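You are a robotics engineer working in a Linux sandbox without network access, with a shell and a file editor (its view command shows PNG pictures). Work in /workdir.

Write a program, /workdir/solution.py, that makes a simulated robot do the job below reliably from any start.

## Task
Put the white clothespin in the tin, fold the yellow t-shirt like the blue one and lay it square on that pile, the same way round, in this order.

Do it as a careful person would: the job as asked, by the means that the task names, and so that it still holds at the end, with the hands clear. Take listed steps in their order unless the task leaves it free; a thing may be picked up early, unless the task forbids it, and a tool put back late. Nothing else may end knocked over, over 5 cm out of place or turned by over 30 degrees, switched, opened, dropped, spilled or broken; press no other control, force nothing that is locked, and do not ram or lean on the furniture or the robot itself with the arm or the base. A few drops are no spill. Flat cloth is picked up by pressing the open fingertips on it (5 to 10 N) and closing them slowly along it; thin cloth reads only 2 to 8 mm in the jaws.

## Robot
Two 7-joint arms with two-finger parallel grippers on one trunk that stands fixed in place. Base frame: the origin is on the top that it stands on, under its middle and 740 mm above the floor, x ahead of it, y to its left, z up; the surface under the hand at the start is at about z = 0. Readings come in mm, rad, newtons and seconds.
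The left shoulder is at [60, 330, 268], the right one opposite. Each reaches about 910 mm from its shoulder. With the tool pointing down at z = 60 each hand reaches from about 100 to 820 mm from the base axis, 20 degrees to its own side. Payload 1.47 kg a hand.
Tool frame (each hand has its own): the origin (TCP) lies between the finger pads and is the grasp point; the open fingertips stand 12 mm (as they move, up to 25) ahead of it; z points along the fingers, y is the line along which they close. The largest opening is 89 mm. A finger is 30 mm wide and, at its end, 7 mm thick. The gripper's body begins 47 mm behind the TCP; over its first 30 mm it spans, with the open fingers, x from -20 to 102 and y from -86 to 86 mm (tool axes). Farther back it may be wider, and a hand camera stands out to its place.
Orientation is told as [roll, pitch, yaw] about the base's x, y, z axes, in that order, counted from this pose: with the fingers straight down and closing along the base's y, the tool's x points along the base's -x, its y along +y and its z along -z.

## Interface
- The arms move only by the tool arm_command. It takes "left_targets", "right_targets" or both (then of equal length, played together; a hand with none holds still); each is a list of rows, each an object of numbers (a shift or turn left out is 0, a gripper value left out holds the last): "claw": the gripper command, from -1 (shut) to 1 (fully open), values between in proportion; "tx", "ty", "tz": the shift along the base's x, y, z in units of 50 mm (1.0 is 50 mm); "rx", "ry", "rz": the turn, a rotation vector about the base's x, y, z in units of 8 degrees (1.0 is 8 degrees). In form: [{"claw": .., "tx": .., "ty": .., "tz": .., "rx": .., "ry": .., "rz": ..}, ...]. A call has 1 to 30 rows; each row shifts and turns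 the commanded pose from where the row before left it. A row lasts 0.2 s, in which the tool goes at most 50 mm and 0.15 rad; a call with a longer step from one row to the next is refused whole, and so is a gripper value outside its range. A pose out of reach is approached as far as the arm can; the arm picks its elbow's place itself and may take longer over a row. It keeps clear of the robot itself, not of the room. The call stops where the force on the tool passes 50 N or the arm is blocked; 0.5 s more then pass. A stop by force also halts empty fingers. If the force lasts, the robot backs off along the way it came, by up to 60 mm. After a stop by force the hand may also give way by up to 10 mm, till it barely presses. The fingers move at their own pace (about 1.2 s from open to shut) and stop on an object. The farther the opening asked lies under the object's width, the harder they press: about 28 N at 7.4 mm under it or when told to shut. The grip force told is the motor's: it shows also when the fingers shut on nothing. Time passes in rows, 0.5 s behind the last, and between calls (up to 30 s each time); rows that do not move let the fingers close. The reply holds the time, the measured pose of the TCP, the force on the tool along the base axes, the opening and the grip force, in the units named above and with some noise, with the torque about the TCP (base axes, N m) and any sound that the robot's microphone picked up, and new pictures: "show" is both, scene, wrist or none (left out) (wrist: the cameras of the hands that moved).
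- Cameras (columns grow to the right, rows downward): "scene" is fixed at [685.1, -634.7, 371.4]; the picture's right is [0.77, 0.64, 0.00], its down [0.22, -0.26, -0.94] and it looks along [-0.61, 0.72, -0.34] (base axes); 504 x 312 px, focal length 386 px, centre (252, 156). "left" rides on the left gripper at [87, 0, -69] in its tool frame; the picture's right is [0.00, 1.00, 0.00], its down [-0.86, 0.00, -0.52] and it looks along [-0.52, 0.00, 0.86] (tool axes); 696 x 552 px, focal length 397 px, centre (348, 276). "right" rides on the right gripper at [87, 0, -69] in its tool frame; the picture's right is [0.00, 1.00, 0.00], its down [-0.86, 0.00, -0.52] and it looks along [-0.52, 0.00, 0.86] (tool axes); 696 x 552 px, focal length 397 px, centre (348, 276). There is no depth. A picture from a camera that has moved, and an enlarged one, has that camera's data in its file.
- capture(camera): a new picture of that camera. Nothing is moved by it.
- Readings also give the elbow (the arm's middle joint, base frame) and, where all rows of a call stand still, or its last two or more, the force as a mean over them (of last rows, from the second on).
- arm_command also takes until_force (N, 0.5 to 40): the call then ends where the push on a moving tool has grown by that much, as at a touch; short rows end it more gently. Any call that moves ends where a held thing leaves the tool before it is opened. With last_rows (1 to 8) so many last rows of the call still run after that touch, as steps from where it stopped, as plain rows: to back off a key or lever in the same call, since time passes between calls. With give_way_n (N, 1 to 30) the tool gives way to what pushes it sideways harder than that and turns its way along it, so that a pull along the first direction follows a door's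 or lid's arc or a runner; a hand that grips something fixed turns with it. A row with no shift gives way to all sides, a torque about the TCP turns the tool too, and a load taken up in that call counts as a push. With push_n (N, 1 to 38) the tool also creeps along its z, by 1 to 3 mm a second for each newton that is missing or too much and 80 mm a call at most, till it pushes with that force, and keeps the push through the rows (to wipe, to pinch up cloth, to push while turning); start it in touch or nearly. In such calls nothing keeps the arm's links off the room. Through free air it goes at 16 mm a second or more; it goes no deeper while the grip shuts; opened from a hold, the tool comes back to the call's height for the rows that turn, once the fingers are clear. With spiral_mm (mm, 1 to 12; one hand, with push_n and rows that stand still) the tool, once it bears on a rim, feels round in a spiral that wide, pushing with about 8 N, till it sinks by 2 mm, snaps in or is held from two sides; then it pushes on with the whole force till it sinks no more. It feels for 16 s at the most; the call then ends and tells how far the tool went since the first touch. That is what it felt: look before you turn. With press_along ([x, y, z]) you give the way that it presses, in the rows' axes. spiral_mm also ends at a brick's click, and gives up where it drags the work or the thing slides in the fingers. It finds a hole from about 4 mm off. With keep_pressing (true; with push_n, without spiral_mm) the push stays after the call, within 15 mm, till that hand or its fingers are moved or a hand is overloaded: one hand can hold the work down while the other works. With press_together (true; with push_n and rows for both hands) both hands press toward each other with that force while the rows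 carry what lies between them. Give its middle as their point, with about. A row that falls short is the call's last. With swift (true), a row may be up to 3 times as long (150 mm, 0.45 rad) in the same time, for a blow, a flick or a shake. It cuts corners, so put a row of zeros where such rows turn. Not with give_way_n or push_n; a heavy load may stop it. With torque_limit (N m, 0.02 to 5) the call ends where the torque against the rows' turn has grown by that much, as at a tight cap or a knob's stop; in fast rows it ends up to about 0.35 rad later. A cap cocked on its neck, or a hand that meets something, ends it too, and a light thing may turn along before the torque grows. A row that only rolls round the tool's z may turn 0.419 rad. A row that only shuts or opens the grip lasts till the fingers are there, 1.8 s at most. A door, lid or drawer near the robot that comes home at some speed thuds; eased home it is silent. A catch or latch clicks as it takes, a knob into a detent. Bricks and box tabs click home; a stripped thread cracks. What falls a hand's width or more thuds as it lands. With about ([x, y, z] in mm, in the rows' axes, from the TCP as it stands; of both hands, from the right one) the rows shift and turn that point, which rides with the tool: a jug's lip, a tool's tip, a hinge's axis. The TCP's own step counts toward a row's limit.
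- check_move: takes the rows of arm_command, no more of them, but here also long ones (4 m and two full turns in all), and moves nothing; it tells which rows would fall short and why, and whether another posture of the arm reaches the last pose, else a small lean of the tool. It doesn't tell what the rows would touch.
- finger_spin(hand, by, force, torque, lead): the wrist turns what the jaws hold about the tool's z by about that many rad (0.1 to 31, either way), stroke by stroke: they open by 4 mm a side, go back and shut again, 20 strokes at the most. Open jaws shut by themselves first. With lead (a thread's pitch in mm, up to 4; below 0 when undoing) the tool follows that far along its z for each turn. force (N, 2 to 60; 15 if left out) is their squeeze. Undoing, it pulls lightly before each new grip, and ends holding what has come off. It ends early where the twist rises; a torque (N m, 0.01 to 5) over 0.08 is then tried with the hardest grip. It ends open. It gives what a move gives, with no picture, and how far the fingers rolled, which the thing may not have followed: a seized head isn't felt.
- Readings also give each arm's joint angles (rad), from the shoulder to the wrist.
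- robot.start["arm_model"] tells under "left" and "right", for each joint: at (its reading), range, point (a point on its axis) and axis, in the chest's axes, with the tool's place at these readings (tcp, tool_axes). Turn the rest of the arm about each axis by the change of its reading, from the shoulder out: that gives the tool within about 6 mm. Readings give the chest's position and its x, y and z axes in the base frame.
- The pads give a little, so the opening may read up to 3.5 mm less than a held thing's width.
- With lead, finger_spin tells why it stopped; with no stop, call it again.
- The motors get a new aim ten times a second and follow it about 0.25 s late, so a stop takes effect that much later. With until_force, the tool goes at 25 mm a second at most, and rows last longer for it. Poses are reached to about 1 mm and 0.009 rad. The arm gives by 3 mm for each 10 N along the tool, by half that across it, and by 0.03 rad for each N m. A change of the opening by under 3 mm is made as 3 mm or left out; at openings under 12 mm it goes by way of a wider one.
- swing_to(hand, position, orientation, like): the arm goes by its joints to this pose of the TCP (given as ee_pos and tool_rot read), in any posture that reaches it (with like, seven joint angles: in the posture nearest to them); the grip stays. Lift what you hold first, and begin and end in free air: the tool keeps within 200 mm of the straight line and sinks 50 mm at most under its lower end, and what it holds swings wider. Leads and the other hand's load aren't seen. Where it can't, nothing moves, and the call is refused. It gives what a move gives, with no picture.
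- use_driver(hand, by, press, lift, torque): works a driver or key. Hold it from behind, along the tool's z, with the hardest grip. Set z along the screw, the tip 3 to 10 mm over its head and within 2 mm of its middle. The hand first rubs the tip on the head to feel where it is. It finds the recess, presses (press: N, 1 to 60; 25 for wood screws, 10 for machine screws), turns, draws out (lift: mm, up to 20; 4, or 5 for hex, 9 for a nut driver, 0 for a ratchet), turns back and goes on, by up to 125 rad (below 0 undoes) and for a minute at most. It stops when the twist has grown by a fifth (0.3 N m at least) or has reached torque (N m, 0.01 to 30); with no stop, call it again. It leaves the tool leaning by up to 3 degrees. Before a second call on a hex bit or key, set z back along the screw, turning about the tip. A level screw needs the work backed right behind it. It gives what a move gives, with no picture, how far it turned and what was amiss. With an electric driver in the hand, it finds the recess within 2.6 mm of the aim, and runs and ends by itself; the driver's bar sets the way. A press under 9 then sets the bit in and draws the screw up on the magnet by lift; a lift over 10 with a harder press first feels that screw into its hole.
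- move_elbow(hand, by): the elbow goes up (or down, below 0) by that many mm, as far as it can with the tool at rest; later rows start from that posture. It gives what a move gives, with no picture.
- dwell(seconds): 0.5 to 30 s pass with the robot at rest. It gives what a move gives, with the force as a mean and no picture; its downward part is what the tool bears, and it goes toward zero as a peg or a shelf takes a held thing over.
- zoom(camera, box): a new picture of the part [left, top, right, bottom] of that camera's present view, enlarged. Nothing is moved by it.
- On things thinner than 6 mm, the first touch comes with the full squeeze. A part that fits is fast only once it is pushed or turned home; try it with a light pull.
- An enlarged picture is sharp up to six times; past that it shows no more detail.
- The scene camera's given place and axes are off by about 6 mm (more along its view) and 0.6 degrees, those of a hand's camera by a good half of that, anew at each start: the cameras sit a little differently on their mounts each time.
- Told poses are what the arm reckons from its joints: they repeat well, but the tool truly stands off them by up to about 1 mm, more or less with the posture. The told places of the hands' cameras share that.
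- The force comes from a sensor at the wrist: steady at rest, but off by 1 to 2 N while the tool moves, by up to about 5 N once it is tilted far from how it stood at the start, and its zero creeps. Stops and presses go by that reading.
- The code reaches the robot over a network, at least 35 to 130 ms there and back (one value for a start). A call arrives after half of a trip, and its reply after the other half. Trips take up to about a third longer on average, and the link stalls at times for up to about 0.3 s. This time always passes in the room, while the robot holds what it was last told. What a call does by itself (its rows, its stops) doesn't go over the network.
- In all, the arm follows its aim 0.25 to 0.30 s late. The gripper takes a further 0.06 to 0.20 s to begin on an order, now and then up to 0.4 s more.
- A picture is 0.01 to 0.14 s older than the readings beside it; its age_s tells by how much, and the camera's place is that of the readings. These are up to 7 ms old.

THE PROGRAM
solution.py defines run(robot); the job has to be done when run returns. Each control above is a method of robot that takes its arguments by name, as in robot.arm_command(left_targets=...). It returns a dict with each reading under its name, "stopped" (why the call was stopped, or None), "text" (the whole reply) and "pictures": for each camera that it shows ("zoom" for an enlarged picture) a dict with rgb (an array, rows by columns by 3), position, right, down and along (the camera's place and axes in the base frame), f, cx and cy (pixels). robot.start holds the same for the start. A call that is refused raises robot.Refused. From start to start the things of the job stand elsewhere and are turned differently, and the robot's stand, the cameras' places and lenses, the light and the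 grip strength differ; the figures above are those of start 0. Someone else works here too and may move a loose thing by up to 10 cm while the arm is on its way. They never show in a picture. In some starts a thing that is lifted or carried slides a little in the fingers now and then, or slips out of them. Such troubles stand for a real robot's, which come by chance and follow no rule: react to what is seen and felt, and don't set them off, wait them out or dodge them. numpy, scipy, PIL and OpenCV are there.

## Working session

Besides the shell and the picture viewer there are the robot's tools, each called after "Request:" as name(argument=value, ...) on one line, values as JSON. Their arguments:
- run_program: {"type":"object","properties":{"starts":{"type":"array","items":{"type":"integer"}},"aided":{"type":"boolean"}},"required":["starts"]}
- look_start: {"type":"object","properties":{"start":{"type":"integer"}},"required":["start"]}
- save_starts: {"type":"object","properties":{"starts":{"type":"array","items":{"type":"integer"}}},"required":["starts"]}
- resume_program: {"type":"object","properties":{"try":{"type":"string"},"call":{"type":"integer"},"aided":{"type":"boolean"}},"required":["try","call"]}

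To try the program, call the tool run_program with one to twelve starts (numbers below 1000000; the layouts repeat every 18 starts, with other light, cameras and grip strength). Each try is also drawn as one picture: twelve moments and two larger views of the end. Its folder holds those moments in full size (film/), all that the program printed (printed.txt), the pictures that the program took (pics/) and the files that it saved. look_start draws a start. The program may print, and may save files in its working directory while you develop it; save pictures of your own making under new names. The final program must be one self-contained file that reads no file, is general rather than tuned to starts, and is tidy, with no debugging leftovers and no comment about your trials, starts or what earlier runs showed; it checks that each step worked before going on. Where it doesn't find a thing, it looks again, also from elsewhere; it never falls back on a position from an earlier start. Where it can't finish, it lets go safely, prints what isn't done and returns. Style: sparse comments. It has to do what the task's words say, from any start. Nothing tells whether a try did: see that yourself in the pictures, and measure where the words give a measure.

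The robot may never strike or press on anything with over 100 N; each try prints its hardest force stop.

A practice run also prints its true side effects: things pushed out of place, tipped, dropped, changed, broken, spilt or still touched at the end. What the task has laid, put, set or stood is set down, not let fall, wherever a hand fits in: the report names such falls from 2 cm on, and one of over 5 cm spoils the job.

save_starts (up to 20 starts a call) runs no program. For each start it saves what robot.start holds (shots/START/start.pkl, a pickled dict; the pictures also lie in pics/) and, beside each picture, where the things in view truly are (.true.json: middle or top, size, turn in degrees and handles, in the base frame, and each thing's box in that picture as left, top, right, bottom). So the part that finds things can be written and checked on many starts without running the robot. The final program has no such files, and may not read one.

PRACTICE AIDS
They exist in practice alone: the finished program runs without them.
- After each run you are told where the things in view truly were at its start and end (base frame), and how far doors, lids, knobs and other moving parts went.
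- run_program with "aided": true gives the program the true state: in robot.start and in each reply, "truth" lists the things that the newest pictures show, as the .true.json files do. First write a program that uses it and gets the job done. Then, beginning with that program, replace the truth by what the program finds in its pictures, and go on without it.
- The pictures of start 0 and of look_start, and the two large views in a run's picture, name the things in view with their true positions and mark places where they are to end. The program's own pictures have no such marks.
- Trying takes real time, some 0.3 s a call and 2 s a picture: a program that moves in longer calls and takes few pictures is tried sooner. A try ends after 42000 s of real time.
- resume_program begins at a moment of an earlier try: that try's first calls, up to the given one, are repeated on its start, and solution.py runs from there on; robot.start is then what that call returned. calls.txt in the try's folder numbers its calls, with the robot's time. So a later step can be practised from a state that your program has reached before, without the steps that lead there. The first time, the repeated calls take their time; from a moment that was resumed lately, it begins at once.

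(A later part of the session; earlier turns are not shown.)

Request:
run_program(starts=[9,3,2,13,4,8,16], aided=true)

```text
start 9: the program ran to its end; ended at 90 s after 59 calls; force stops 0; side effects: none; picture: runs/005_start9/film.png
truly, at the start (base frame, mm): white clothespin middle [333.0, -267.0, 8.0], turned -17.0 degrees; yellow t-shirt middle [416.0, -39.0, 2.0], its own corners (two of the hem, then the upper outer ends) [[166.0, 98.0, 2.0], [206.0, -233.0, 2.0], [561.0, -276.0, 3.0], [499.0, 225.0, 3.0]], the middle of its top edge [617.0, -15.0, 2.0], 100% lying open; folded blue t-shirt middle [522.0, 342.0, 31.0], turned -75.0 degrees; folded green t-shirt middle [520.0, 352.0, 10.0], turned -78.0 degrees; red tin middle [316.0, 323.0, 18.0], turned -84.0 degrees; spout cup middle [235.0, -378.0, 14.0], turned -90.0 degrees; drinking disc middle [375.0, -443.0, 11.0], turned -90.0 degrees; pump cover middle [220.0, -452.0, 15.0], turned -90.0 degrees
truly, at the end (base frame, mm): white clothespin middle [333.0, -267.0, 8.0], turned -17.0 degrees; tin top [316.0, 323.0, 4.0], turned -84.0 degrees; yellow t-shirt middle [378.0, -4.0, 13.0], its own corners (two of the hem, then the upper outer ends) [[454.0, 144.0, 14.0], [483.0, -64.0, 5.0], [425.0, 6.0, 7.0], [440.0, 55.0, 11.0]], the middle of its top edge [483.0, -1.0, 3.0], 33% lying open; folded blue t-shirt middle [522.0, 342.0, 31.0], turned -75.0 degrees; folded green t-shirt middle [520.0, 352.0, 10.0], turned -78.0 degrees; spout cup middle [235.0, -378.0, 14.0], turned -90.0 degrees; drinking disc middle [375.0, -443.0, 11.0], turned -90.0 degrees; pump cover middle [220.0, -452.0, 15.0], turned -90.0 degrees; pink clothespin middle [341.0, 335.0, 12.0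], turned -81.0 degrees; red tin middle [316.0, 323.0, 18.0], turned -84.0 degrees
.  -85.3  33.8] f=[-0.1 -0.1  0.9] w=39.6 g=0.0
shut t=51.6 wall=1932  l p=[395.3  53.4  29.4] f=[ 1.3 -0.2  6.9] w=3.6 g=27.5 r p=[412.3 -84.9  29.9] f=[-0.2 -0.2  6.8] w=6.5 g=16.7
top t=54.8 wall=2036  l p=[541.   72.8 251.2] f=[ 0.1 -0.9 -0.3] w=3.6 g=28.0 r p=[557.8 -69.8 250.7] f=[-0.2  0.7 -0.2] w=6.0 g=16.8
down t=58.5 wall=2138  l p=[285.6  42.5  36.7] f=[ 0.8 -0.6  2.1] w=3.6 g=28.4 r p=[ 301.6 -100.    36.8] f=[0.7 0.7 1.8] w=6.0 g=16.4
open t=59.7 wall=2172  l p=[285.   42.4  35.7] f=[-0.4  0.3  0.5] w=25.7 g=0.0 r p=[ 301.4 -100.    35.9] f=[-0.6 -0.2  1.3] w=26.0 g=0.1
off t=61.4 wall=2206  l p=[249.5  38.2  85.3] f=[0.1 0.2 0. ] w=25.7 g=0.0 r p=[ 267.  -104.1   84.7] f=[0.4 0.3 0.4] w=26.0 g=0.1
   Y {'centre': [378, -4, 13], 'corners': [[292, -122, 13], [486, -109, 23], [454, 144, 14], [274, 73, 19]], 'top_z': 41, 'own_corners': [[454, 144, 14], [483, -64, 5], [425, 6, 8], [440, 55, 11]], 'lies_open': 0.33, 'neck': [483, -1, 3]}
[277.30179407 -31.17797005]
[283.  -24.5]
over t=68.8 wall=2232  l p=[312.9 -20.1  51.4] f=[0.1 0.2 0.4] w=39.6 g=0.1 r p=[ 309.5 -289.9  259.8] f=[ 0.  -0.2  0.5] w=88.4 g=0.1
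push t=70.0 wall=2253  l p=[312.6 -20.5  43.5] f=[-0.1  0.   0.3] w=39.6 g=0.0 r p=[ 309.6 -290.   259.8] f=[-0.1  0.1  0.5] w=88.4 g=0.1
shut t=72.1 wall=2294  l p=[312.5 -20.6  40.4] f=[-0.1  0.1  0.3] w=0.0 g=22.7 r p=[ 309.6 -290.   259.8] f=[0.  0.3 0.4] w=88.4 g=0.1
lifted t=75.7 wall=2319  l p=[474.4  -1.6 304. ] f=[-0.3  0.3  0.2] w=0.0 g=23.0 r p=[ 309.6 -290.   259.8] f=[0.  0.2 0.5] w=88.4 g=0.0
over pile t=79.6 wall=2332  l p=[657.1 378.6 293.2] f=[-0.2  0.6  0.3] w=0.0 g=23.0 r p=[ 309.6 -289.9  259.8] f=[-0.1  0.1  0.2] w=88.4 g=0.1
   q [ 1.147  0.485 -1.415  1.815  0.569  0.887  1.4  ] [ 0.021 -0.808  0.108  2.604  0.075  1.344  1.531] elb [167.0, 220.0, 522.9] [-116.1, -327.9, 508.0]
laid t=83.3 wall=2344  l p=[441.8 319.4  79.4] f=[0.1 0.2 0.1] w=0.0 g=23.0 r p=[ 309.5 -290.   259.8] f=[ 0.1 -0.1  0.5] w=88.4 g=0.0
open t=84.9 wall=2350  l p=[442.  319.4  79.5] f=[0.1 0.2 0. ] w=36.0 g=0.0 r p=[ 309.6 -290.   259.8] f=[0.  0.2 0.2] w=88.4 g=0.1
   Y {'centre': [378, -4, 13], 'corners': [[292, -122, 13], [486, -109, 23], [454, 144, 14], [274, 73, 20]], 'top_z': 41, 'own_corners': [[454, 144, 14], [483, -64, 5], [425, 6, 7], [440, 55, 11]], 'lies_open': 0.33, 'neck': [483, -1, 3]}
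{'name': 'folded blue t-shirt', 'centre': [522.0, 342.0, 31.0], 'size': [189.0, 229.0, 21.0], 'yaw': -75.0, 'tilt': 0, 'foot_top_z': [21.0, 42.0]}

start 3: the program ran to its end; ended at 89 s after 59 calls; force stops 0; side effects: none; picture: runs/005_start3/film.png
truly, at the start (base frame, mm): white clothespin middle [106.0, 104.0, 8.0], turned 3.0 degrees; tin top [134.0, 611.0, 4.0], turned -105.0 degrees; yellow t-shirt middle [416.0, 261.0, 2.0], its own corners (two of the hem, then the upper outer ends) [[166.0, 398.0, 2.0], [207.0, 67.0, 2.0], [561.0, 24.0, 3.0], [499.0, 525.0, 3.0]], the middle of its top edge [617.0, 285.0, 2.0], 100% lying open; folded blue t-shirt middle [448.0, 676.0, 31.0], turned -89.0 degrees; folded green t-shirt middle [446.0, 679.0, 10.0], turned -91.0 degrees; drinking disc middle [375.0, -143.0, 11.0], turned -90.0 degrees; red tin middle [134.0, 611.0, 18.0], turned -105.0 degrees; spout cup middle [235.0, -78.0, 14.0], turned -90.0 degrees; pump cover middle [220.0, -152.0, 15.0], turned -90.0 degrees; pump motor middle [225.0, -215.0, 11.0], turned -90.0 degrees
truly, at the end (base frame, mm): white clothespin middle [106.0, 104.0, 8.0], turned 3.0 degrees; tin top [134.0, 611.0, 4.0], turned -105.0 degrees; yellow t-shirt middle [406.0, 132.0, 6.0], its own corners (two of the hem, then the upper outer ends) [[179.0, 173.0, 2.0], [188.0, 73.0, 1.0], [514.0, 170.0, 1.0], [515.0, 113.0, 4.0]], the middle of its top edge [602.0, 146.0, 2.0], 57% lying open; folded blue t-shirt middle [448.0, 676.0, 31.0], turned -89.0 degrees; drinking disc middle [375.0, -143.0, 11.0], turned -90.0 degrees; spout cup middle [235.0, -78.0, 14.0], turned -90.0 degrees; folded green t-shirt middle [446.0, 679.0, 10.0], turned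 -91.0 degrees; pump cover middle [220.0, -152.0, 15.0], turned -90.0 degrees; pump motor middle [225.0, -215.0, 11.0], turned -90.0 degrees; fountain bowl middle [310.0, -350.0, 30.0], turned -90.0 degrees; fountain leaflet middle [604.0, -400.0, 133.0], turned -90.0 degrees; pink clothespin middle [162.0, 614.0, 12.0], turned -102.0 degrees
5] w=40.1 g=0.0 r p=[428.5  75.9  33.7] f=[0.2 0.  0.3] w=39.6 g=0.0
shut t=49.7 wall=1726  l p=[411.3 214.9  33.6] f=[ 0.1 -0.1  0.1] w=0.0 g=0.0 r p=[428.5  75.7  33.4] f=[0.  0.1 0.3] w=0.0 g=0.1
top t=52.9 wall=1770  l p=[559.7 235.3 255. ] f=[ 0.1  0.1 -0.4] w=0.0 g=0.1 r p=[577.4  93.7 254.5] f=[-0.1 -0.1  0.1] w=0.0 g=0.2
down t=56.6 wall=1801  l p=[302.4 203.   35.1] f=[0.2 0.1 0. ] w=0.0 g=0.1 r p=[319.   60.9  35.4] f=[-0.1 -0.1  0.4] w=0.0 g=0.1
open t=58.1 wall=1840  l p=[302.3 203.4  34.4] f=[0.1 0.1 0.5] w=25.9 g=0.0 r p=[319.3  60.8  34.9] f=[ 0.5 -0.1  0.2] w=25.9 g=0.1
off t=59.7 wall=1879  l p=[267.1 198.   85.3] f=[ 0.1 -0.2  0.2] w=25.9 g=0.0 r p=[285.1  56.3  85.1] f=[ 0.1 -0.1 -0.3] w=25.9 g=0.1
   Y {'centre': [406, 132, 6], 'corners': [[187, 28, 13], [592, 39, 9], [588, 231, 14], [178, 229, 4]], 'top_z': 22, 'own_corners': [[179, 173, 2], [188, 73, 1], [514, 170, 1], [515, 113, 4]], 'lies_open': 0.57, 'neck': [602, 146, 2]}
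[294.91616168 130.0503251 ]
[182.5 128.5]
over t=67.5 wall=1905  l p=[194.3 129.7  52.2] f=[0.  0.1 0.7] w=49.7 g=0.1 r p=[ 327.1 -127.7  260. ] f=[ 0.  -0.2  0.1] w=88.8 g=0.1
push t=68.7 wall=1908  l p=[194.3 129.2  43.8] f=[-0.1  0.1  0.4] w=49.7 g=0.2 r p=[ 327.1 -127.6  260. ] f=[ 0.1 -0.3  0.2] w=88.8 g=0.0
shut t=70.3 wall=1913  l p=[194.4 129.2  43.8] f=[ 0.3 -0.1  0.3] w=0.0 g=22.6 r p=[ 327.1 -127.6  260. ] f=[ 0.  -0.1  0.2] w=88.8 g=0.1
lifted t=73.9 wall=1930  l p=[355.7 150.6 304.6] f=[0.3 0.1 0.4] w=0.0 g=22.7 r p=[ 327.1 -127.6  260. ] f=[ 0.1 -0.1  0.1] w=88.8 g=0.1
over pile t=78.8 wall=1950  l p=[587.4 679.  292.2] f=[0.2 0.2 0.3] w=0.0 g=22.5 r p=[ 327.1 -127.6  259.9] f=[ 0.2 -0.2  0.2] w=88.8 g=0.0
   q [-0.29   0.311 -0.429  1.602  0.45   0.976  0.703] [ 0.588 -0.482  0.047  2.403  0.028  1.22   2.073] elb [183.1, 389.1, 533.1] [-16.1, -377.0, 552.2]
laid t=82.7 wall=1964  l p=[354.2 673.   78.4] f=[0.1 0.2 0.1] w=0.0 g=22.6 r p=[ 327.1 -127.6  260. ] f=[ 0.3 -0.1  0.1] w=88.8 g=0.1
open t=84.3 wall=1972  l p=[354.8 672.9  78.5] f=[0.1 0.2 0. ] w=36.0 g=0.1 r p=[ 327.1 -127.6  260. ] f=[ 0.2 -0.1  0.1] w=88.8 g=0.1
   Y {'centre': [406, 132, 6], 'corners': [[187, 28, 13], [592, 39, 9], [588, 231, 14], [178, 229, 4]], 'top_z': 22, 'own_corners': [[179, 173, 2], [188, 73, 1], [514, 170, 1], [515, 113, 4]], 'lies_open': 0.57, 'neck': [602, 146, 2]}
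{'name': 'folded blue t-shirt', 'centre': [448.0, 676.0, 31.0], 'size': [189.0, 229.0, 21.0], 'yaw': -89.0, 'tilt': 0, 'foot_top_z': [21.0, 42.0]}

start 2: the program ran to its end; ended at 77 s after 45 calls; force stops 0; side effects: none; picture: runs/005_start2/film.png
truly, at the start (base frame, mm): white clothespin middle [119.0, 121.0, 8.0], turned -5.0 degrees; tin top [117.0, 619.0, 4.0], turned -117.0 degrees; yellow t-shirt middle [416.0, 261.0, 2.0], its own corners (two of the hem, then the upper outer ends) [[166.0, 398.0, 2.0], [207.0, 67.0, 2.0], [561.0, 24.0, 3.0], [500.0, 525.0, 3.0]], the middle of its top edge [618.0, 285.0, 2.0], 100% lying open; folded blue t-shirt middle [455.0, 662.0, 31.0], turned -82.0 degrees; spout cup middle [235.0, -78.0, 14.0], turned -90.0 degrees; drinking disc middle [375.0, -143.0, 11.0], turned -90.0 degrees; folded green t-shirt middle [455.0, 671.0, 10.0], turned -84.0 degrees; pump cover middle [220.0, -152.0, 15.0], turned -90.0 degrees; red tin middle [117.0, 619.0, 18.0], turned -117.0 degrees; pump motor middle [225.0, -215.0, 11.0], turned -90.0 degrees
truly, at the end (base frame, mm): white clothespin middle [119.0, 121.0, 8.0], turned -5.0 degrees; tin top [117.0, 619.0, 4.0], turned -117.0 degrees; yellow t-shirt middle [469.0, 666.0, 55.0], its own corners (two of the hem, then the upper outer ends) [[571.0, 678.0, 55.0], [529.0, 588.0, 43.0], [580.0, 616.0, 35.0], [534.0, 774.0, 12.0]], the middle of its top edge [537.0, 673.0, 53.0], 29% lying open; folded blue t-shirt middle [455.0, 662.0, 31.0], turned -82.0 degrees; drinking disc middle [375.0, -143.0, 11.0], turned -90.0 degrees; folded green t-shirt middle [455.0, 671.0, 10.0], turned -84.0 degrees; spout cup middle [235.0, -78.0,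 14.0], turned -90.0 degrees; pump cover middle [220.0, -152.0, 15.0], turned -90.0 degrees; pump motor middle [225.0, -215.0, 11.0], turned -90.0 degrees; fountain bowl middle [310.0, -350.0, 30.0], turned -90.0 degrees; fountain leaflet middle [604.0, -400.0, 133.0], turned -90.0 degrees; pink clothespin middle [144.0, 616.0, 12.0], turned -114.0 degrees
p=[212.9 201.   27.3] f=[-0.3 -0.1  2.9] w=31.6 g=0.1
shut t=39.3 wall=1337  l p=[596.6 247.8  27.8] f=[-0.6 -0.2  1.7] w=3.6 g=27.5 r p=[213.3 200.9  27.3] f=[-0.1  0.1  2.6] w=3.9 g=28.8
top t=41.7 wall=1402  l p=[615.2 111.6 174.5] f=[-1.1 -0.1  0. ] w=3.6 g=27.5 r p=[225.9  62.8 174. ] f=[ 0.5  0.1 -0.4] w=3.9 g=27.7
down t=44.2 wall=1479  l p=[598.5 248.4  33.2] f=[-1.  -0.5  1.3] w=3.6 g=27.8 r p=[209.9 200.1  33.4] f=[ 0.8  0.3 -0.2] w=3.9 g=28.2
open t=45.5 wall=1515  l p=[598.5 248.2  33.2] f=[-0.3  0.1  0.1] w=25.5 g=0.3 r p=[210.  200.2  33.7] f=[-0.3  0.4 -0.1] w=26.0 g=0.0
off t=47.5 wall=1546  l p=[594.1 282.3  82.1] f=[-0.1  0.  -0.2] w=25.5 g=0.1 r p=[204.9 235.5  82.2] f=[-0.3  0.  -0.5] w=26.0 g=0.1
   Y {'centre': [431, 142, 7], 'corners': [[215, 21, 15], [626, 66, 4], [607, 263, 6], [192, 215, 9]], 'top_z': 22, 'own_corners': [[197, 160, 2], [211, 68, 1], [533, 191, 1], [539, 128, 5]], 'lies_open': 0.57, 'neck': [627, 170, 2]}
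[200.63667595 118.37220149]
over t=54.1 wall=1574  l p=[420.3 145.2  34.2] f=[0.3 0.  0.1] w=44.0 g=0.1 r p=[ 382.1 -122.   259.4] f=[-0.4  0.1 -0.2] w=88.8 g=0.1
push t=55.2 wall=1608  l p=[420.2 145.6  26.8] f=[-0.4 -0.2  3.2] w=44.5 g=0.4 r p=[ 382.1 -122.   259.4] f=[-0.4  0.1 -0.2] w=88.8 g=0.1
shut t=58.9 wall=1770  l p=[420.9 145.   27.9] f=[1.  0.2 4.1] w=3.1 g=28.3 r p=[ 382.1 -122.   259.4] f=[-0.5  0.1 -0.2] w=88.8 g=0.1
lifted t=62.5 wall=1893  l p=[580.6 166.4 302.1] f=[-0.5  0.2 -0.8] w=3.1 g=27.7 r p=[ 382.1 -121.9  259.4] f=[-0.5  0.  -0.3] w=88.8 g=0.0
over pile t=67.0 wall=2008  l p=[593.3 681.6 293.1] f=[-0.7  0.1 -0.6] w=3.1 g=28.1 r p=[ 382.2 -121.8  259.4] f=[-0.4  0.1 -0.2] w=88.8 g=0.1
   q [-0.372  0.297 -0.311  1.613  0.358  0.916  0.887] [ 0.637 -0.304 -0.058  2.257 -0.016  1.194  0.463] elb [179.0, 393.0, 534.1] [32.0, -354.9, 563.0]
laid t=70.9 wall=2111  l p=[361.9 648.1  79.1] f=[1.1 0.2 1.2] w=3.1 g=28.0 r p=[ 382.1 -122.   259.4] f=[-0.5  0.1 -0.2] w=88.8 g=0.2
open t=72.3 wall=2153  l p=[361.6 648.   78.9] f=[-0.3 -0.2  0.1] w=36.4 g=0.0 r p=[ 382.1 -122.   259.4] f=[-0.4  0.  -0.2] w=88.8 g=0.1
   Y {'centre': [469, 666, 55], 'corners': [[531, 542, 13], [581, 628, 37], [501, 814, 9], [346, 670, 62]], 'top_z': 94, 'own_corners': [[571, 678, 55], [529, 588, 43], [580, 616, 35], [534, 774, 12]], 'lies_open': 0.29, 'neck': [537, 673, 53]}
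{'name': 'folded blue t-shirt', 'centre': [455.0, 662.0, 31.0], 'size': [189.0, 229.0, 21.0], 'yaw': -82.0, 'tilt': 0, 'foot_top_z': [21.0, 42.0]}

start 13: the program ran to its end; ended at 98 s after 59 calls; force stops 0; side effects: none; picture: runs/005_start13/film.png
truly, at the start (base frame, mm): white clothespin middle [127.0, -146.0, 8.0], turned -7.0 degrees; tin top [223.0, 310.0, 4.0], turned -86.0 degrees; yellow t-shirt middle [416.0, 61.0, 2.0], its own corners (two of the hem, then the upper outer ends) [[166.0, 198.0, 2.0], [206.0, -133.0, 2.0], [561.0, -176.0, 3.0], [500.0, 325.0, 3.0]], the middle of its top edge [618.0, 85.0, 2.0], 100% lying open; pink clothespin middle [248.0, 322.0, 12.0], turned -83.0 degrees; red tin middle [223.0, 310.0, 18.0], turned -86.0 degrees; folded blue t-shirt middle [499.0, 461.0, 31.0], turned -79.0 degrees; spout cup middle [235.0, -278.0, 14.0], turned -90.0 degrees; folded green t-shirt middle [498.0, 470.0, 10.0], turned -82.0 degrees; drinking disc middle [375.0, -343.0, 11.0], turned -90.0 degrees; pump cover middle [220.0, -352.0, 15.0], turned -90.0 degrees
truly, at the end (base frame, mm): white clothespin middle [127.0, -146.0, 8.0], turned -7.0 degrees; tin top [223.0, 310.0, 4.0], turned -86.0 degrees; yellow t-shirt middle [556.0, 401.0, 45.0], its own corners (two of the hem, then the upper outer ends) [[641.0, 378.0, 2.0], [482.0, 309.0, 6.0], [650.0, 357.0, 1.0], [517.0, 504.0, 43.0]], the middle of its top edge [569.0, 432.0, 85.0], 29% lying open; folded blue t-shirt middle [499.0, 461.0, 31.0], turned -79.0 degrees; spout cup middle [235.0, -278.0, 14.0], turned -90.0 degrees; folded green t-shirt middle [498.0, 470.0, 10.0], turned -82.0 degrees; drinking disc middle [375.0, -343.0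, 11.0], turned -90.0 degrees; pump cover middle [220.0, -352.0, 15.0], turned -90.0 degrees; pump motor middle [225.0, -415.0, 11.0], turned -90.0 degrees; fountain bowl middle [310.0, -550.0, 30.0], turned -90.0 degrees; pink clothespin middle [248.0, 322.0, 12.0], turned -83.0 degrees; red tin middle [223.0, 310.0, 18.0], turned -86.0 degrees
 p=[403.1  78.2  32.7] f=[ 0.1  0.  -0.5] w=2.4 g=8.5 r p=[417.1 -45.5  33.3] f=[0.3 0.4 0.1] w=0.0 g=21.5
top t=58.6 wall=1878  l p=[551.   96.6 253.9] f=[ 0.1  0.4 -1.1] w=2.4 g=8.4 r p=[567.4 -28.2 254. ] f=[0.  0.3 0.1] w=0.0 g=21.7
down t=63.3 wall=1991  l p=[294.4  66.6  36.3] f=[ 0.4 -0.3  0.1] w=2.4 g=9.1 r p=[308.7 -59.7  36. ] f=[-0.4  0.3  0.3] w=0.0 g=22.3
open t=64.8 wall=2027  l p=[294.4  66.6  36.3] f=[-0.3  0.1 -0.4] w=25.5 g=0.0 r p=[309.3 -60.6  36.4] f=[-0.3  0.3  0.2] w=26.1 g=0.1
off t=66.7 wall=2052  l p=[257.8  61.4  84.7] f=[ 0.   0.3 -0.7] w=25.5 g=0.1 r p=[273.6 -63.6  85.2] f=[-0.4  0.1  0.3] w=26.1 g=0.0
   Y {'centre': [425, 72, 19], 'corners': [[494, -43, 12], [553, -20, 7], [461, 184, 13], [289, 83, 17]], 'top_z': 58, 'own_corners': [[463, 173, 2], [379, 65, 7], [494, 59, 1], [476, 99, 20]], 'lies_open': 0.27, 'neck': [512, 125, 2]}
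[285.45996277   1.31318399]
[375.  133.5]
touch t=75.9 wall=2116 stopped in row 3 (left hand): the force on the tool changed by as much l p=[376.  133.2  42.8] f=[0.3 1.3 0.4] w=39.9 g=0.0 r p=[ 316.5 -256.1  259.7] f=[0.  0.7 0.1] w=88.8 g=0.1
slid t=77.2 wall=2144  l p=[400.7 136.8  43.5] f=[-0.8  1.   0.4] w=39.9 g=0.1 r p=[ 316.5 -256.1  259.7] f=[-0.2  0.5  0.2] w=88.8 g=0.1
shut t=78.9 wall=2187  l p=[388.1 135.3  33.8] f=[-0.5  0.7  0.1] w=2.1 g=19.0 r p=[ 316.5 -256.1  259.7] f=[0.  0.5 0.4] w=88.8 g=0.0
lifted t=82.9 wall=2274  l p=[550.5 155.  303.8] f=[-0.2  0.5 -1.4] w=2.1 g=27.0 r p=[ 316.5 -256.1  259.7] f=[-0.2  0.6  0.4] w=88.8 g=0.1
over pile t=86.2 wall=2332  l p=[636.6 486.8 293.9] f=[-0.4  0.7 -1.2] w=2.1 g=26.3 r p=[ 316.5 -256.1  259.7] f=[-0.3  0.4  0.4] w=88.8 g=0.0
   q [-0.724  0.126  0.471  1.859 -0.035  0.768  1.52 ] [-0.127 -0.789  0.312  2.566  0.225  1.346  1.496] elb [138.1, 367.1, 552.9] [-109.2, -292.0, 510.0]
laid t=90.4 wall=2418  l p=[394.  439.5  74.2] f=[ 0.4  0.7 -1.1] w=2.1 g=27.1 r p=[ 316.6 -256.2  259.7] f=[-0.3  0.5  0.2] w=88.8 g=0.0
open t=92.2 wall=2458  l p=[393.7 439.7  73.9] f=[-0.2  1.  -1.4] w=36.0 g=0.1 r p=[ 316.5 -256.1  259.7] f=[-0.4  0.4  0.3] w=88.8 g=0.1
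   Y {'centre': [556, 401, 45], 'corners': [[485, 261, 13], [668, 312, 9], [608, 472, 43], [410, 447, 51]], 'top_z': 106, 'own_corners': [[641, 378, 2], [482, 309, 6], [650, 357, 1], [517, 504, 43]], 'lies_open': 0.29, 'neck': [569, 432, 85]}
{'name': 'folded blue t-shirt', 'centre': [499.0, 461.0, 31.0], 'size': [189.0, 229.0, 21.0], 'yaw': -79.0, 'tilt': 0, 'foot_top_z': [21.0, 42.0]}

start 4: the program ran to its end; ended at 124 s after 59 calls; force stops 0; side effects: none; picture: runs/005_start4/film.png
truly, at the start (base frame, mm): white clothespin middle [226.0, -291.0, 8.0], turned 0.0 degrees; tin top [223.0, 279.0, 4.0], turned -112.0 degrees; yellow t-shirt middle [416.0, -39.0, 2.0], its own corners (two of the hem, then the upper outer ends) [[166.0, 98.0, 2.0], [206.0, -233.0, 2.0], [561.0, -276.0, 3.0], [499.0, 225.0, 3.0]], the middle of its top edge [617.0, -15.0, 2.0], 100% lying open; folded blue t-shirt middle [480.0, 376.0, 31.0], turned -85.0 degrees; pink clothespin middle [250.0, 278.0, 12.0], turned -109.0 degrees; folded green t-shirt middle [480.0, 382.0, 10.0], turned -87.0 degrees; red tin middle [223.0, 279.0, 18.0], turned -112.0 degrees; spout cup middle [235.0, -378.0, 14.0], turned -90.0 degrees; drinking disc middle [375.0, -443.0, 11.0], turned -90.0 degrees; pump cover middle [220.0, -452.0, 15.0], turned -90.0 degrees
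truly, at the end (base frame, mm): white clothespin middle [226.0, -291.0, 8.0], turned 0.0 degrees; tin top [223.0, 279.0, 4.0], turned -112.0 degrees; yellow t-shirt middle [506.0, 327.0, 55.0], its own corners (two of the hem, then the upper outer ends) [[429.0, 426.0, 53.0], [627.0, 359.0, 74.0], [651.0, 233.0, 8.0], [462.0, 339.0, 82.0]], the middle of its top edge [526.0, 388.0, 87.0], 24% lying open; folded blue t-shirt middle [480.0, 376.0, 31.0], turned -85.0 degrees; folded green t-shirt middle [480.0, 382.0, 10.0], turned -87.0 degrees; spout cup middle [235.0, -378.0, 14.0], turned -90.0 degrees; drinking disc middle [375.0, -443.0, 11.0], turned -90.0 degrees; pump cover middle [220.0, -452.0, 15.0], turned -90.0 degrees; pump motor middle [225.0, -515.0, 11.0], turned -90.0 degrees; pink clothespin middle [250.0, 278.0, 12.0], turned -109.0 degrees; red tin middle [223.0, 279.0, 18.0], turned -112.0 degrees; fountain bowl middle [310.0, -650.0, 30.0], turned -90.0 degrees
 0.2] w=50.0 g=0.0
shut t=84.7 wall=2439  l p=[393.6  52.9  35.3] f=[ 0.  -0.4  0.3] w=2.4 g=25.4 r p=[410.2 -86.2  36. ] f=[-0.4 -0.1  0.2] w=0.0 g=10.7
top t=87.9 wall=2502  l p=[542.4  72.6 254.9] f=[ 0.1 -0.3 -0.5] w=2.4 g=24.8 r p=[559.8 -69.3 254.2] f=[-0.4 -0.2  0.1] w=0.0 g=10.6
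down t=92.3 wall=2599  l p=[286.4  41.3  34.8] f=[ 0.4 -0.4  1.6] w=2.4 g=25.5 r p=[303.  -99.8  35. ] f=[-0.2  0.1  0.5] w=0.0 g=11.8
open t=93.5 wall=2623  l p=[286.2  41.5  34.7] f=[ 0.2 -0.7  0.2] w=26.4 g=0.0 r p=[303.1 -99.8  34.9] f=[-0.3  0.1  0.4] w=26.0 g=0.2
off t=95.2 wall=2643  l p=[249.8  37.9  84.8] f=[ 0.2 -0.3  0.1] w=26.4 g=0.0 r p=[ 265.9 -104.2   85.5] f=[-0.1  0.1  0.1] w=26.0 g=0.0
   Y {'centre': [410, 43, 23], 'corners': [[500, -53, 22], [536, -42, 16], [432, 163, 7], [282, 61, 12]], 'top_z': 64, 'own_corners': [[429, 153, 4], [335, 35, 5], [474, -35, 1], [440, 72, 29]], 'lies_open': 0.25, 'neck': [527, 60, 7]}
[272.33790834 -31.77783539]
[357. 112.]
over t=102.7 wall=2674  l p=[392.8 117.6  51.1] f=[ 0.  -0.4  0.4] w=50.0 g=0.0 r p=[ 303.9 -289.8  259.5] f=[-0.4 -0.5  0.5] w=88.8 g=0.1
push t=103.9 wall=2698  l p=[393.2 117.   43.1] f=[-0.2 -0.3  0.6] w=50.0 g=0.0 r p=[ 303.9 -289.8  259.5] f=[-0.5 -0.3  0.1] w=88.8 g=0.1
shut t=107.1 wall=2783  l p=[393.2 116.9  44.7] f=[ 0.1 -0.4  1.5] w=7.2 g=24.3 r p=[ 303.8 -289.8  259.5] f=[-0.6 -0.4  0.3] w=88.8 g=0.1
lifted t=110.7 wall=2886  l p=[553.4 135.8 303.5] f=[-0.7 -0.1 -0.8] w=6.8 g=22.7 r p=[ 303.9 -289.8  259.5] f=[-0.4 -0.5  0.2] w=88.8 g=0.0
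over pile t=113.2 wall=2952  l p=[620.5 388.2 292.8] f=[-0.9 -0.1 -0.9] w=6.8 g=23.2 r p=[ 303.9 -289.8  259.6] f=[-0.5 -0.3  0.4] w=88.8 g=0.0
   q [ 0.66   0.002 -0.768  1.995  0.017  0.744  1.539] [ 0.325 -0.827 -0.119  2.611 -0.093  1.361  1.714] elb [113.0, 334.9, 561.1] [-109.1, -394.1, 505.0]
laid t=116.8 wall=3052  l p=[404.8 368.9  82.8] f=[ 2.1 -0.2  7.8] w=6.4 g=21.0 r p=[ 303.8 -289.9  259.5] f=[-0.6 -0.5  0.3] w=88.8 g=0.0
open t=119.2 wall=3139  l p=[405.9 369.2  85.1] f=[-0.7 -0.1  1.1] w=36.0 g=0.0 r p=[ 303.9 -289.8  259.5] f=[-0.8 -0.5  0.4] w=88.8 g=0.0
   Y {'centre': [506, 327, 55], 'corners': [[642, 225, 5], [638, 356, 75], [421, 431, 60], [398, 318, 49]], 'top_z': 111, 'own_corners': [[429, 426, 53], [627, 359, 74], [651, 233, 8], [462, 339, 82]], 'lies_open': 0.24, 'neck': [526, 388, 87]}
{'name': 'folded blue t-shirt', 'centre': [480.0, 376.0, 31.0], 'size': [189.0, 229.0, 21.0], 'yaw': -85.0, 'tilt': 0, 'foot_top_z': [21.0, 42.0]}

start 8: the program ran to its end; ended at 100 s after 59 calls; force stops 0; side effects: none; picture: runs/005_start8/film.png
truly, at the start (base frame, mm): white clothespin middle [93.0, -205.0, 8.0], turned -176.0 degrees; tin top [192.0, 471.0, 4.0], turned -72.0 degrees; yellow t-shirt middle [414.0, 75.0, 2.0], its own corners (two of the hem, then the upper outer ends) [[166.0, 215.0, 2.0], [202.0, -116.0, 2.0], [555.0, -164.0, 3.0], [500.0, 338.0, 3.0]], the middle of its top edge [616.0, 97.0, 2.0], 100% lying open; folded blue t-shirt middle [472.0, 471.0, 31.0], turned -94.0 degrees; folded green t-shirt middle [470.0, 470.0, 10.0], turned -97.0 degrees; pink clothespin middle [214.0, 488.0, 12.0], turned -69.0 degrees; red tin middle [192.0, 471.0, 18.0], turned -72.0 degrees; spout cup middle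 [235.0, -278.0, 14.0], turned -90.0 degrees; drinking disc middle [375.0, -343.0, 11.0], turned -90.0 degrees
truly, at the end (base frame, mm): white clothespin middle [93.0, -205.0, 8.0], turned -176.0 degrees; tin top [192.0, 471.0, 4.0], turned -72.0 degrees; yellow t-shirt middle [537.0, 444.0, 58.0], its own corners (two of the hem, then the upper outer ends) [[576.0, 343.0, 1.0], [547.0, 333.0, 19.0], [612.0, 402.0, 64.0], [603.0, 475.0, 1.0]], the middle of its top edge [617.0, 459.0, 38.0], 26% lying open; folded blue t-shirt middle [472.0, 471.0, 31.0], turned -94.0 degrees; spout cup middle [235.0, -278.0, 14.0], turned -90.0 degrees; folded green t-shirt middle [470.0, 470.0, 10.0], turned -97.0 degrees; drinking disc middle [375.0, -343.0, 11.0], turned -90.0 degrees; pump cover middle [220.0, -352.0, 15.0], turned -90.0 degrees; pump motor middle [225.0, -415.0, 11.0], turned -90.0 degrees; fountain bowl middle [310.0, -550.0, 30.0], turned -90.0 degrees; pink clothespin middle [214.0, 488.0, 12.0], turned -69.0 degrees; red tin middle [192.0, 471.0, 18.0], turned -72.0 degrees
5] f=[0.1 0.4 0.2] w=40.4 g=0.1
shut t=52.7 wall=2003  l p=[403.1  89.7  30.3] f=[-0.6 -0.3  7. ] w=6.0 g=18.1 r p=[418.3 -57.   30. ] f=[-1.1  0.1  7.3] w=7.2 g=13.5
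top t=55.9 wall=2105  l p=[549.  110.6 251.3] f=[-0.5 -0.6 -0.3] w=6.0 g=18.4 r p=[566.8 -44.8 251.9] f=[ 0.   0.9 -0.3] w=6.8 g=13.0
down t=59.5 wall=2216  l p=[293.7  80.3  36.8] f=[0.8 0.2 3.4] w=6.0 g=17.8 r p=[309.2 -70.4  36.5] f=[1.5 0.5 3.3] w=7.2 g=13.4
open t=60.9 wall=2255  l p=[292.6  80.7  35.8] f=[-0.8 -0.3  1.1] w=26.0 g=0.0 r p=[308.8 -71.4  35.5] f=[-0.1  0.3  0.9] w=26.0 g=0.1
off t=62.6 wall=2284  l p=[256.9  77.2  85.3] f=[ 0.  -0.3  0. ] w=26.0 g=0.0 r p=[274.1 -74.4  85.1] f=[ 0.4  0.  -0.1] w=26.0 g=0.1
   Y {'centre': [386, 13, 11], 'corners': [[295, -92, 10], [487, -88, 26], [475, 153, 11], [278, 99, 14]], 'top_z': 34, 'own_corners': [[487, 134, 11], [497, -44, 15], [444, -3, 10], [439, 1, 10]], 'lies_open': 0.33, 'neck': [487, 32, 5]}
[284.63716382   2.82038557]
[286.5   3.5]
over t=70.1 wall=2307  l p=[304.4   6.   51.3] f=[-0.2  0.4 -0.2] w=39.6 g=0.1 r p=[ 312.7 -256.3  260.5] f=[ 0.4  0.4 -0.3] w=88.8 g=0.1
push t=71.3 wall=2319  l p=[304.4   6.   43.1] f=[-0.3 -0.2  0.3] w=39.6 g=0.0 r p=[ 312.8 -256.3  260.5] f=[ 0.4  0.3 -0.3] w=88.8 g=0.0
shut t=82.4 wall=2597  l p=[304.9   4.4  29.4] f=[-0.4 -0.4  5.9] w=3.2 g=3.6 r p=[ 312.8 -256.3  260.5] f=[ 0.3  0.6 -0.3] w=88.8 g=0.0
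lifted t=85.9 wall=2685  l p=[465.7  24.  301.6] f=[-0.1  0.  -0.3] w=1.6 g=27.9 r p=[ 312.8 -256.3  260.5] f=[ 0.4  0.7 -0.3] w=88.8 g=0.0
over pile t=90.0 wall=2748  l p=[610.8 461.3 292.6] f=[-0.4 -0.5 -0.3] w=1.6 g=27.9 r p=[ 312.8 -256.2  260.5] f=[ 0.4  0.6 -0.3] w=88.8 g=0.0
   q [-0.353  0.023  0.079  1.962  0.188  0.784  1.124] [-0.152 -0.803  0.328  2.567  0.241  1.361  1.485] elb [117.0, 347.1, 560.0] [-111.9, -286.1, 507.0]
laid t=93.8 wall=2835  l p=[366.5 477.8  76.9] f=[ 0.5 -0.4 -0.1] w=1.6 g=27.7 r p=[ 312.8 -256.3  260.5] f=[ 0.3  0.7 -0.4] w=88.8 g=0.1
open t=95.3 wall=2868  l p=[366.8 478.   77. ] f=[-0.3 -0.1  0. ] w=35.6 g=0.0 r p=[ 312.8 -256.3  260.5] f=[ 0.4  0.7 -0.3] w=88.8 g=0.1
   Y {'centre': [537, 444, 58], 'corners': [[556, 321, 2], [624, 356, 22], [603, 554, 31], [391, 476, 54]], 'top_z': 105, 'own_corners': [[576, 343, 1], [547, 333, 19], [612, 402, 64], [603, 475, 1]], 'lies_open': 0.26, 'neck': [617, 459, 38]}
{'name': 'folded blue t-shirt', 'centre': [472.0, 471.0, 31.0], 'size': [189.0, 229.0, 21.0], 'yaw': -94.0, 'tilt': 0, 'foot_top_z': [21.0, 42.0]}

start 16: the program ran to its end; ended at 120 s after 59 calls; force stops 0; side effects: none; picture: runs/005_start16/film.png
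truly, at the start (base frame, mm): white clothespin middle [73.0, -89.0, 8.0], turned 149.0 degrees; yellow t-shirt middle [416.0, 61.0, 2.0], its own corners (two of the hem, then the upper outer ends) [[166.0, 198.0, 2.0], [207.0, -133.0, 2.0], [561.0, -176.0, 3.0], [499.0, 325.0, 3.0]], the middle of its top edge [617.0, 85.0, 2.0], 100% lying open; folded blue t-shirt middle [464.0, 469.0, 31.0], turned -91.0 degrees; folded green t-shirt middle [462.0, 470.0, 10.0], turned -94.0 degrees; pink clothespin middle [230.0, 391.0, 12.0], turned -73.0 degrees; red tin middle [207.0, 375.0, 18.0], turned -76.0 degrees
truly, at the end (base frame, mm): white clothespin middle [73.0, -89.0, 8.0], turned 149.0 degrees; tin top [207.0, 375.0, 4.0], turned -76.0 degrees; yellow t-shirt middle [528.0, 409.0, 42.0], its own corners (two of the hem, then the upper outer ends) [[543.0, 363.0, 2.0], [493.0, 278.0, 14.0], [639.0, 417.0, 1.0], [491.0, 511.0, 43.0]], the middle of its top edge [511.0, 482.0, 61.0], 34% lying open; folded blue t-shirt middle [464.0, 469.0, 31.0], turned -91.0 degrees; spout cup middle [235.0, -278.0, 14.0], turned -90.0 degrees; folded green t-shirt middle [462.0, 470.0, 10.0], turned -94.0 degrees; drinking disc middle [375.0, -343.0, 11.0], turned -90.0 degrees; pump cover middle [220.0, -352.0, 15.0], turned -90.0 degrees; pink clothespin middle [230.0, 391.0, 12.0], turned -73.0 degrees; red tin middle [207.0, 375.0, 18.0], turned -76.0 degrees
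9] f=[0.3 0.5 0.1] w=31.6 g=0.1
shut t=77.4 wall=2273  l p=[402.3  85.9  34.1] f=[-0.1  0.  -0.1] w=2.0 g=26.2 r p=[418.5 -53.4  33.6] f=[ 0.   0.2 -0.4] w=0.0 g=21.2
top t=80.8 wall=2335  l p=[550.9 105.9 254.8] f=[-0.2 -0.1 -0.7] w=2.0 g=25.9 r p=[568.7 -36.2 254.6] f=[ 0.1  0.5 -0.7] w=0.0 g=21.0
down t=84.7 wall=2414  l p=[292.5  73.5  35.2] f=[0.6 0.1 0.6] w=2.0 g=26.3 r p=[310.4 -68.7  35.6] f=[ 0.1  0.3 -0.7] w=0.0 g=21.1
open t=86.0 wall=2436  l p=[292.7  73.5  35.2] f=[-0.1  0.   0. ] w=26.0 g=0.0 r p=[310.9 -68.6  35.7] f=[ 0.   0.5 -0.6] w=26.0 g=0.1
off t=87.6 wall=2457  l p=[258.8  68.9  84.6] f=[ 0.1  0.2 -0.4] w=26.0 g=0.0 r p=[276.6 -71.9  85.2] f=[ 0.2  0.6 -0.5] w=26.0 g=0.1
   Y {'centre': [423, 69, 22], 'corners': [[524, -23, 22], [560, 63, 24], [438, 184, 1], [295, 57, 15]], 'top_z': 70, 'own_corners': [[472, 147, 2], [350, 134, 8], [478, 71, 2], [473, 110, 25]], 'lies_open': 0.26, 'neck': [547, 76, 24]}
[290.10191775   1.45601233]
[366.5 120.5]
over t=95.4 wall=2486  l p=[391.  122.8  51.8] f=[0.1 0.2 0.1] w=29.6 g=0.2 r p=[ 321.6 -256.7  260. ] f=[ 0.   0.4 -0.5] w=88.8 g=0.0
push t=96.6 wall=2515  l p=[390.3 122.8  43.8] f=[ 0.1 -0.2  1.7] w=29.6 g=0.4 r p=[ 321.7 -256.7  260. ] f=[-0.2  0.5 -0.4] w=88.8 g=0.0
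shut t=100.1 wall=2613  l p=[390.3 123.3  44.9] f=[0.2 0.2 0.6] w=2.3 g=25.7 r p=[ 321.7 -256.7  260. ] f=[ 0.   0.3 -0.6] w=88.8 g=0.1
lifted t=103.9 wall=2697  l p=[552.8 143.5 304.1] f=[-0.3 -0.2 -0.6] w=2.3 g=26.0 r p=[ 321.7 -256.7  260. ] f=[ 0.1  0.3 -0.8] w=88.8 g=0.1
over pile t=107.2 wall=2758  l p=[604.6 466.7 293.1] f=[ 0.2 -0.2 -0.7] w=2.3 g=26.2 r p=[ 321.7 -256.6  260. ] f=[ 0.1  0.7 -0.7] w=88.8 g=0.0
   q [-0.356  0.005  0.075  1.981  0.164  0.777  1.176] [-0.122 -0.763  0.307  2.553  0.213  1.335  1.501] elb [111.9, 344.9, 561.0] [-103.0, -293.9, 514.9]
laid t=111.2 wall=2842  l p=[360.7 471.4  75.8] f=[ 0.5  0.3 -0.3] w=2.3 g=26.1 r p=[ 321.6 -256.6  260. ] f=[-0.3  0.2 -0.8] w=88.8 g=0.1
open t=112.9 wall=2877  l p=[360.8 471.4  75.6] f=[ 0.2 -0.3 -0.3] w=36.4 g=0.2 r p=[ 321.7 -256.7  260. ] f=[-0.1  0.3 -0.7] w=88.8 g=0.0
   Y {'centre': [528, 409, 42], 'corners': [[483, 239, 4], [663, 400, 10], [569, 520, 46], [371, 482, 56]], 'top_z': 88, 'own_corners': [[543, 363, 2], [493, 278, 14], [639, 417, 1], [491, 511, 43]], 'lies_open': 0.34, 'neck': [511, 482, 61]}
{'name': 'folded blue t-shirt', 'centre': [464.0, 469.0, 31.0], 'size': [189.0, 229.0, 21.0], 'yaw': -91.0, 'tilt': 0, 'foot_top_z': [21.0, 42.0]}
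```

```bash
cd /workdir; ls runs
```

```text
002_start2
003_start9
004_start3
004_start7
004_start9
005_start13
005_start16
005_start2
005_start3
005_start4
005_start8
005_start9
```

```bash
cd /workdir; for n in 9 8 3; do echo == $n; grep -E '^(push|shut|top|   Y)' runs/005_start$n/printed.txt | head -14 | sed -E "s/'corners'.*'top_z'/top/; s/'lies_open.*//" | cut -c1-150; done; ls runs/005_start9/pics/*.png | xargs -n1 basename | tr '\n' ' '
```

```text
== 9
   Y {'centre': [416, -39, 2], top: 8, 'own_corners': [[166, 98, 2], [206, -233, 2], [561, -276, 3], [499, 225, 3]], 
push t=8.4 wall=86  l p=[579.8  76.9  27.1] f=[-1.1  0.5  3.7] w=32.0 g=0.1 r p=[196.   30.7  27.3] f=[ 0.3 -1.7  6. ] w=32.5 g=0.3
shut t=11.3 wall=251  l p=[581.   76.6  26.9] f=[-0.4 -0.5  6.5] w=3.6 g=19.4 r p=[197.1  31.9  27.4] f=[ 0.7 -0.6  7.1] w=4.1 g=27.9
top t=13.7 wall=468  l p=[595.  -41.8 180.4] f=[-0.9  0.  -0.1] w=3.6 g=18.9 r p=[206.4 -91.1 181.7] f=[1.  0.4 0. ] w=4.1 g=27.6
   Y {'centre': [416, -29, 4], top: 20, 'own_corners': [[180, 6, 2], [205, -196, 3], [560, -236, 2], [516, -29, 1]], 
push t=24.1 wall=884  l p=[597.3 -72.8  27.1] f=[-1.   0.2  4. ] w=31.6 g=0.1 r p=[ 215.6 -119.2   27.3] f=[-0.6 -0.3  4.2] w=32.5 g=0.1
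shut t=30.9 wall=1330  l p=[598.5 -73.   26.9] f=[0.1 0.4 6.5] w=3.6 g=27.5 r p=[ 216.3 -118.7   27.4] f=[ 1.  -1.   7.7] w=4.4 g=8.7
top t=33.4 wall=1449  l p=[581.3  64.7 169.3] f=[-0.8  0.3 -0.1] w=3.2 g=27.5 r p=[194.   15.7 171.9] f=[ 0.8  0.1 -0.1] w=4.4 g=8.7
   Y {'centre': [412, -10, 7], top: 23, 'own_corners': [[180, 6, 2], [192, -79, 1], [522, 28, 4], [515, -33, 1]], 
push t=47.8 wall=1779  l p=[394.1  53.4  33.9] f=[0.  0.2 0.8] w=39.6 g=0.0 r p=[411.  -85.3  33.8] f=[-0.1 -0.1  0.9] w=39.6 g=0.0
shut t=51.6 wall=1932  l p=[395.3  53.4  29.4] f=[ 1.3 -0.2  6.9] w=3.6 g=27.5 r p=[412.3 -84.9  29.9] f=[-0.2 -0.2  6.8] w=6.5 g=16.7
top t=54.8 wall=2036  l p=[541.   72.8 251.2] f=[ 0.1 -0.9 -0.3] w=3.6 g=28.0 r p=[557.8 -69.8 250.7] f=[-0.2  0.7 -0.2] w=6.0 g=16.8
   Y {'centre': [378, -4, 13], top: 41, 'own_corners': [[454, 144, 14], [483, -64, 5], [425, 6, 8], [440, 55, 11]], 
push t=70.0 wall=2253  l p=[312.6 -20.5  43.5] f=[-0.1  0.   0.3] w=39.6 g=0.0 r p=[ 309.6 -290.   259.8] f=[-0.1  0.1  0.5] w=88.4 g=0.1
== 8
   Y {'centre': [414, 75, 2], top: 10, 'own_corners': [[166, 215, 2], [202, -116, 2], [555, -164, 3], [500, 338, 3]], 
push t=8.0 wall=75  l p=[600.3  -3.1  27.6] f=[-1.1  0.8  4.6] w=32.4 g=0.1 r p=[215.9 -42.6  27.3] f=[-0.7 -0.8  4.1] w=32.4 g=0.2
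shut t=15.0 wall=587  l p=[601.   -3.2  27.5] f=[-0.8  0.9  8.2] w=3.6 g=21.8 r p=[217.1 -41.6  27.5] f=[-0.2  0.   6.7] w=4.8 g=8.4
top t=17.4 wall=810  l p=[592.   86.7 179.6] f=[-0.9 -0.5 -0.7] w=3.6 g=20.5 r p=[202.5  41.7 182.3] f=[ 1.1  0.5 -0.1] w=4.8 g=8.3
   Y {'centre': [418, 34, 4], top: 20, 'own_corners': [[170, 142, 2], [202, -50, 1], [526, 63, 1], [501, 271, 3]], 
push t=27.5 wall=1169  l p=[587.5 115.1  27.5] f=[-0.8 -0.3  3.3] w=32.4 g=0.0 r p=[203.6  74.6  27.3] f=[-0.5 -1.4  6.9] w=32.0 g=0.7
shut t=30.3 wall=1239  l p=[589.  115.1  27.3] f=[-0.4 -0.3  6.8] w=3.6 g=27.9 r p=[204.2  76.   27.4] f=[ 0.2 -0.5  9.4] w=4.0 g=27.8
top t=32.7 wall=1352  l p=[603.6 -19.  170.9] f=[-0.9 -0.2 -0.1] w=3.6 g=28.1 r p=[213.9 -64.8 171.3] f=[1.6 0.6 0. ] w=4.0 g=27.6
   Y {'centre': [420, 13, 7], top: 22, 'own_corners': [[184, 34, 2], [202, -52, 1], [525, 64, 1], [527, 1, 5]], 
push t=46.0 wall=1694  l p=[401.8  91.3  33.5] f=[-0.3 -0.2  0.4] w=40.0 g=0.1 r p=[417.9 -58.4  32.5] f=[0.1 0.4 0.2] w=40.4 g=0.1
shut t=52.7 wall=2003  l p=[403.1  89.7  30.3] f=[-0.6 -0.3  7. ] w=6.0 g=18.1 r p=[418.3 -57.   30. ] f=[-1.1  0.1  7.3] w=7.2 g=13.5
top t=55.9 wall=2105  l p=[549.  110.6 251.3] f=[-0.5 -0.6 -0.3] w=6.0 g=18.4 r p=[566.8 -44.8 251.9] f=[ 0.   0.9 -0.3] w=6.8 g=13.0
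   Y {'centre': [386, 13, 11], top: 34, 'own_corners': [[487, 134, 11], [497, -44, 15], [444, -3, 10], [439, 1, 10]], 
push t=71.3 wall=2319  l p=[304.4   6.   43.1] f=[-0.3 -0.2  0.3] w=39.6 g=0.0 r p=[ 312.8 -256.3  260.5] f=[ 0.4  0.3 -0.3] w=88.8 g=0.0
== 3
   Y {'centre': [416, 261, 2], top: 8, 'own_corners': [[166, 398, 2], [207, 67, 2], [561, 24, 3], [499, 525, 3]], 
push t=8.6 wall=86  l p=[604.6 187.4  27.2] f=[-0.6  0.2  2.6] w=31.7 g=0.1 r p=[220.6 140.8  27.4] f=[-0.2 -0.6  3.7] w=32.4 g=0.0
shut t=11.0 wall=255  l p=[603.7 187.3  27.2] f=[-0.4  0.3  2.8] w=3.6 g=28.0 r p=[220.7 141.2  27.6] f=[ 0.1 -0.1  3.8] w=4.3 g=17.3
top t=13.1 wall=455  l p=[602.6 218.1 183.3] f=[-1.2 -0.2 -0.4] w=3.6 g=27.7 r p=[213. 168. 183.] f=[ 1.2  0.2 -0.4] w=4.3 g=17.1
   Y {'centre': [426, 160, 4], top: 19, 'own_corners': [[178, 268, 2], [210, 67, 1], [534, 188, 1], [511, 398, 2]], 
push t=23.5 wall=943  l p=[597.2 248.6  27.2] f=[-0.1  0.2  1.8] w=32.4 g=0.1 r p=[212.8 201.6  27.3] f=[ 0.2 -1.3  4.7] w=31.9 g=0.1
shut t=25.9 wall=1072  l p=[597.4 248.3  27.2] f=[-0.3 -0.2  2.8] w=3.6 g=27.7 r p=[212.6 202.2  27.1] f=[ 0.9 -0.7  4.7] w=4.1 g=27.6
top t=28.3 wall=1237  l p=[614.9 111.8 173.8] f=[-0.5 -0.1 -0.3] w=3.6 g=27.8 r p=[226.1  61.6 172.6] f=[ 0.9  0.  -0.3] w=4.1 g=28.0
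   Y {'centre': [428, 142, 6], top: 21, 'own_corners': [[193, 159, 2], [210, 65, 1], [532, 189, 1], [540, 133, 4]], 
push t=44.1 wall=1543  l p=[411.4 214.9  33.6] f=[ 0.  -0.1  0.5] w=40.1 g=0.0 r p=[428.5  75.9  33.7] f=[0.2 0.  0.3] w=39.6 g=0.0
shut t=49.7 wall=1726  l p=[411.3 214.9  33.6] f=[ 0.1 -0.1  0.1] w=0.0 g=0.0 r p=[428.5  75.7  33.4] f=[0.  0.1 0.3] w=0.0 g=0.1
top t=52.9 wall=1770  l p=[559.7 235.3 255. ] f=[ 0.1  0.1 -0.4] w=0.0 g=0.1 r p=[577.4  93.7 254.5] f=[-0.1 -0.1  0.1] w=0.0 g=0.2
   Y {'centre': [406, 132, 6], top: 22, 'own_corners': [[179, 173, 2], [188, 73, 1], [514, 170, 1], [515, 113, 4]], 
push t=68.7 wall=1908  l p=[194.3 129.2  43.8] f=[-0.1  0.1  0.4] w=49.7 g=0.2 r p=[ 327.1 -127.6  260. ] f=[ 0.1 -0.3  0.2] w=88.8 g=0.0
000_left.png 000_right.png 000_scene.png 008_scene.png 009_right.png 010_left.png 016_left.png 022_scene.png 023_right.png 024_left.png 030_scene.png 031_left.png 039_scene.png 040_left.png 041_right.png 047_scene.png 048_left.png 054_scene.png 055_left.png 057_scene.png 058_right.png 060_scene.png 062_scene.png 063_left.png 068_scene.png 069_left.png 
```

```bash
cd /workdir; cat > dev/cat.py <<'E'
import sys,cv2,numpy as np
out,cols,h=sys.argv[1],int(sys.argv[2]),int(sys.argv[3])
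ims=[]
for f in sys.argv[4:]:
    a=cv2.imread(f)
    if a.shape[1]/a.shape[0]>1.3:
        w=int(a.shape[0]*696/552); x=(a.shape[1]-w)//2; a=a[:,x:x+w]
    a=cv2.resize(a,(int(a.shape[1]*h/a.shape[0]),h),interpolation=cv2.INTER_AREA)
    p=f.split('/'); cv2.putText(a,(p[1][:16] if len(p)>2 else '')+' '+p[-1][:-4],(3,14),0,.45,(255,255,255),1); ims.append(a)
w=max(a.shape[1] for a in ims)
ims=[np.pad(a,((0,0),(0,w-a.shape[1]),(0,0))) for a in ims]
while len(ims)%cols: ims.append(np.zeros_like(ims[0]))
cv2.imwrite(out,np.vstack([np.hstack(ims[i:i+cols]) for i in range(0,len(ims),cols)]))
E
python3 dev/cat.py out/a.png 4 290 runs/005_start9/pics/{031_left,039_scene,040_left,041_right,047_scene,048_left}.png runs/005_start8/pics/{031_left,039_scene,040_left,041_right,047_scene,048_left}.png
```

```text
(no output)
```

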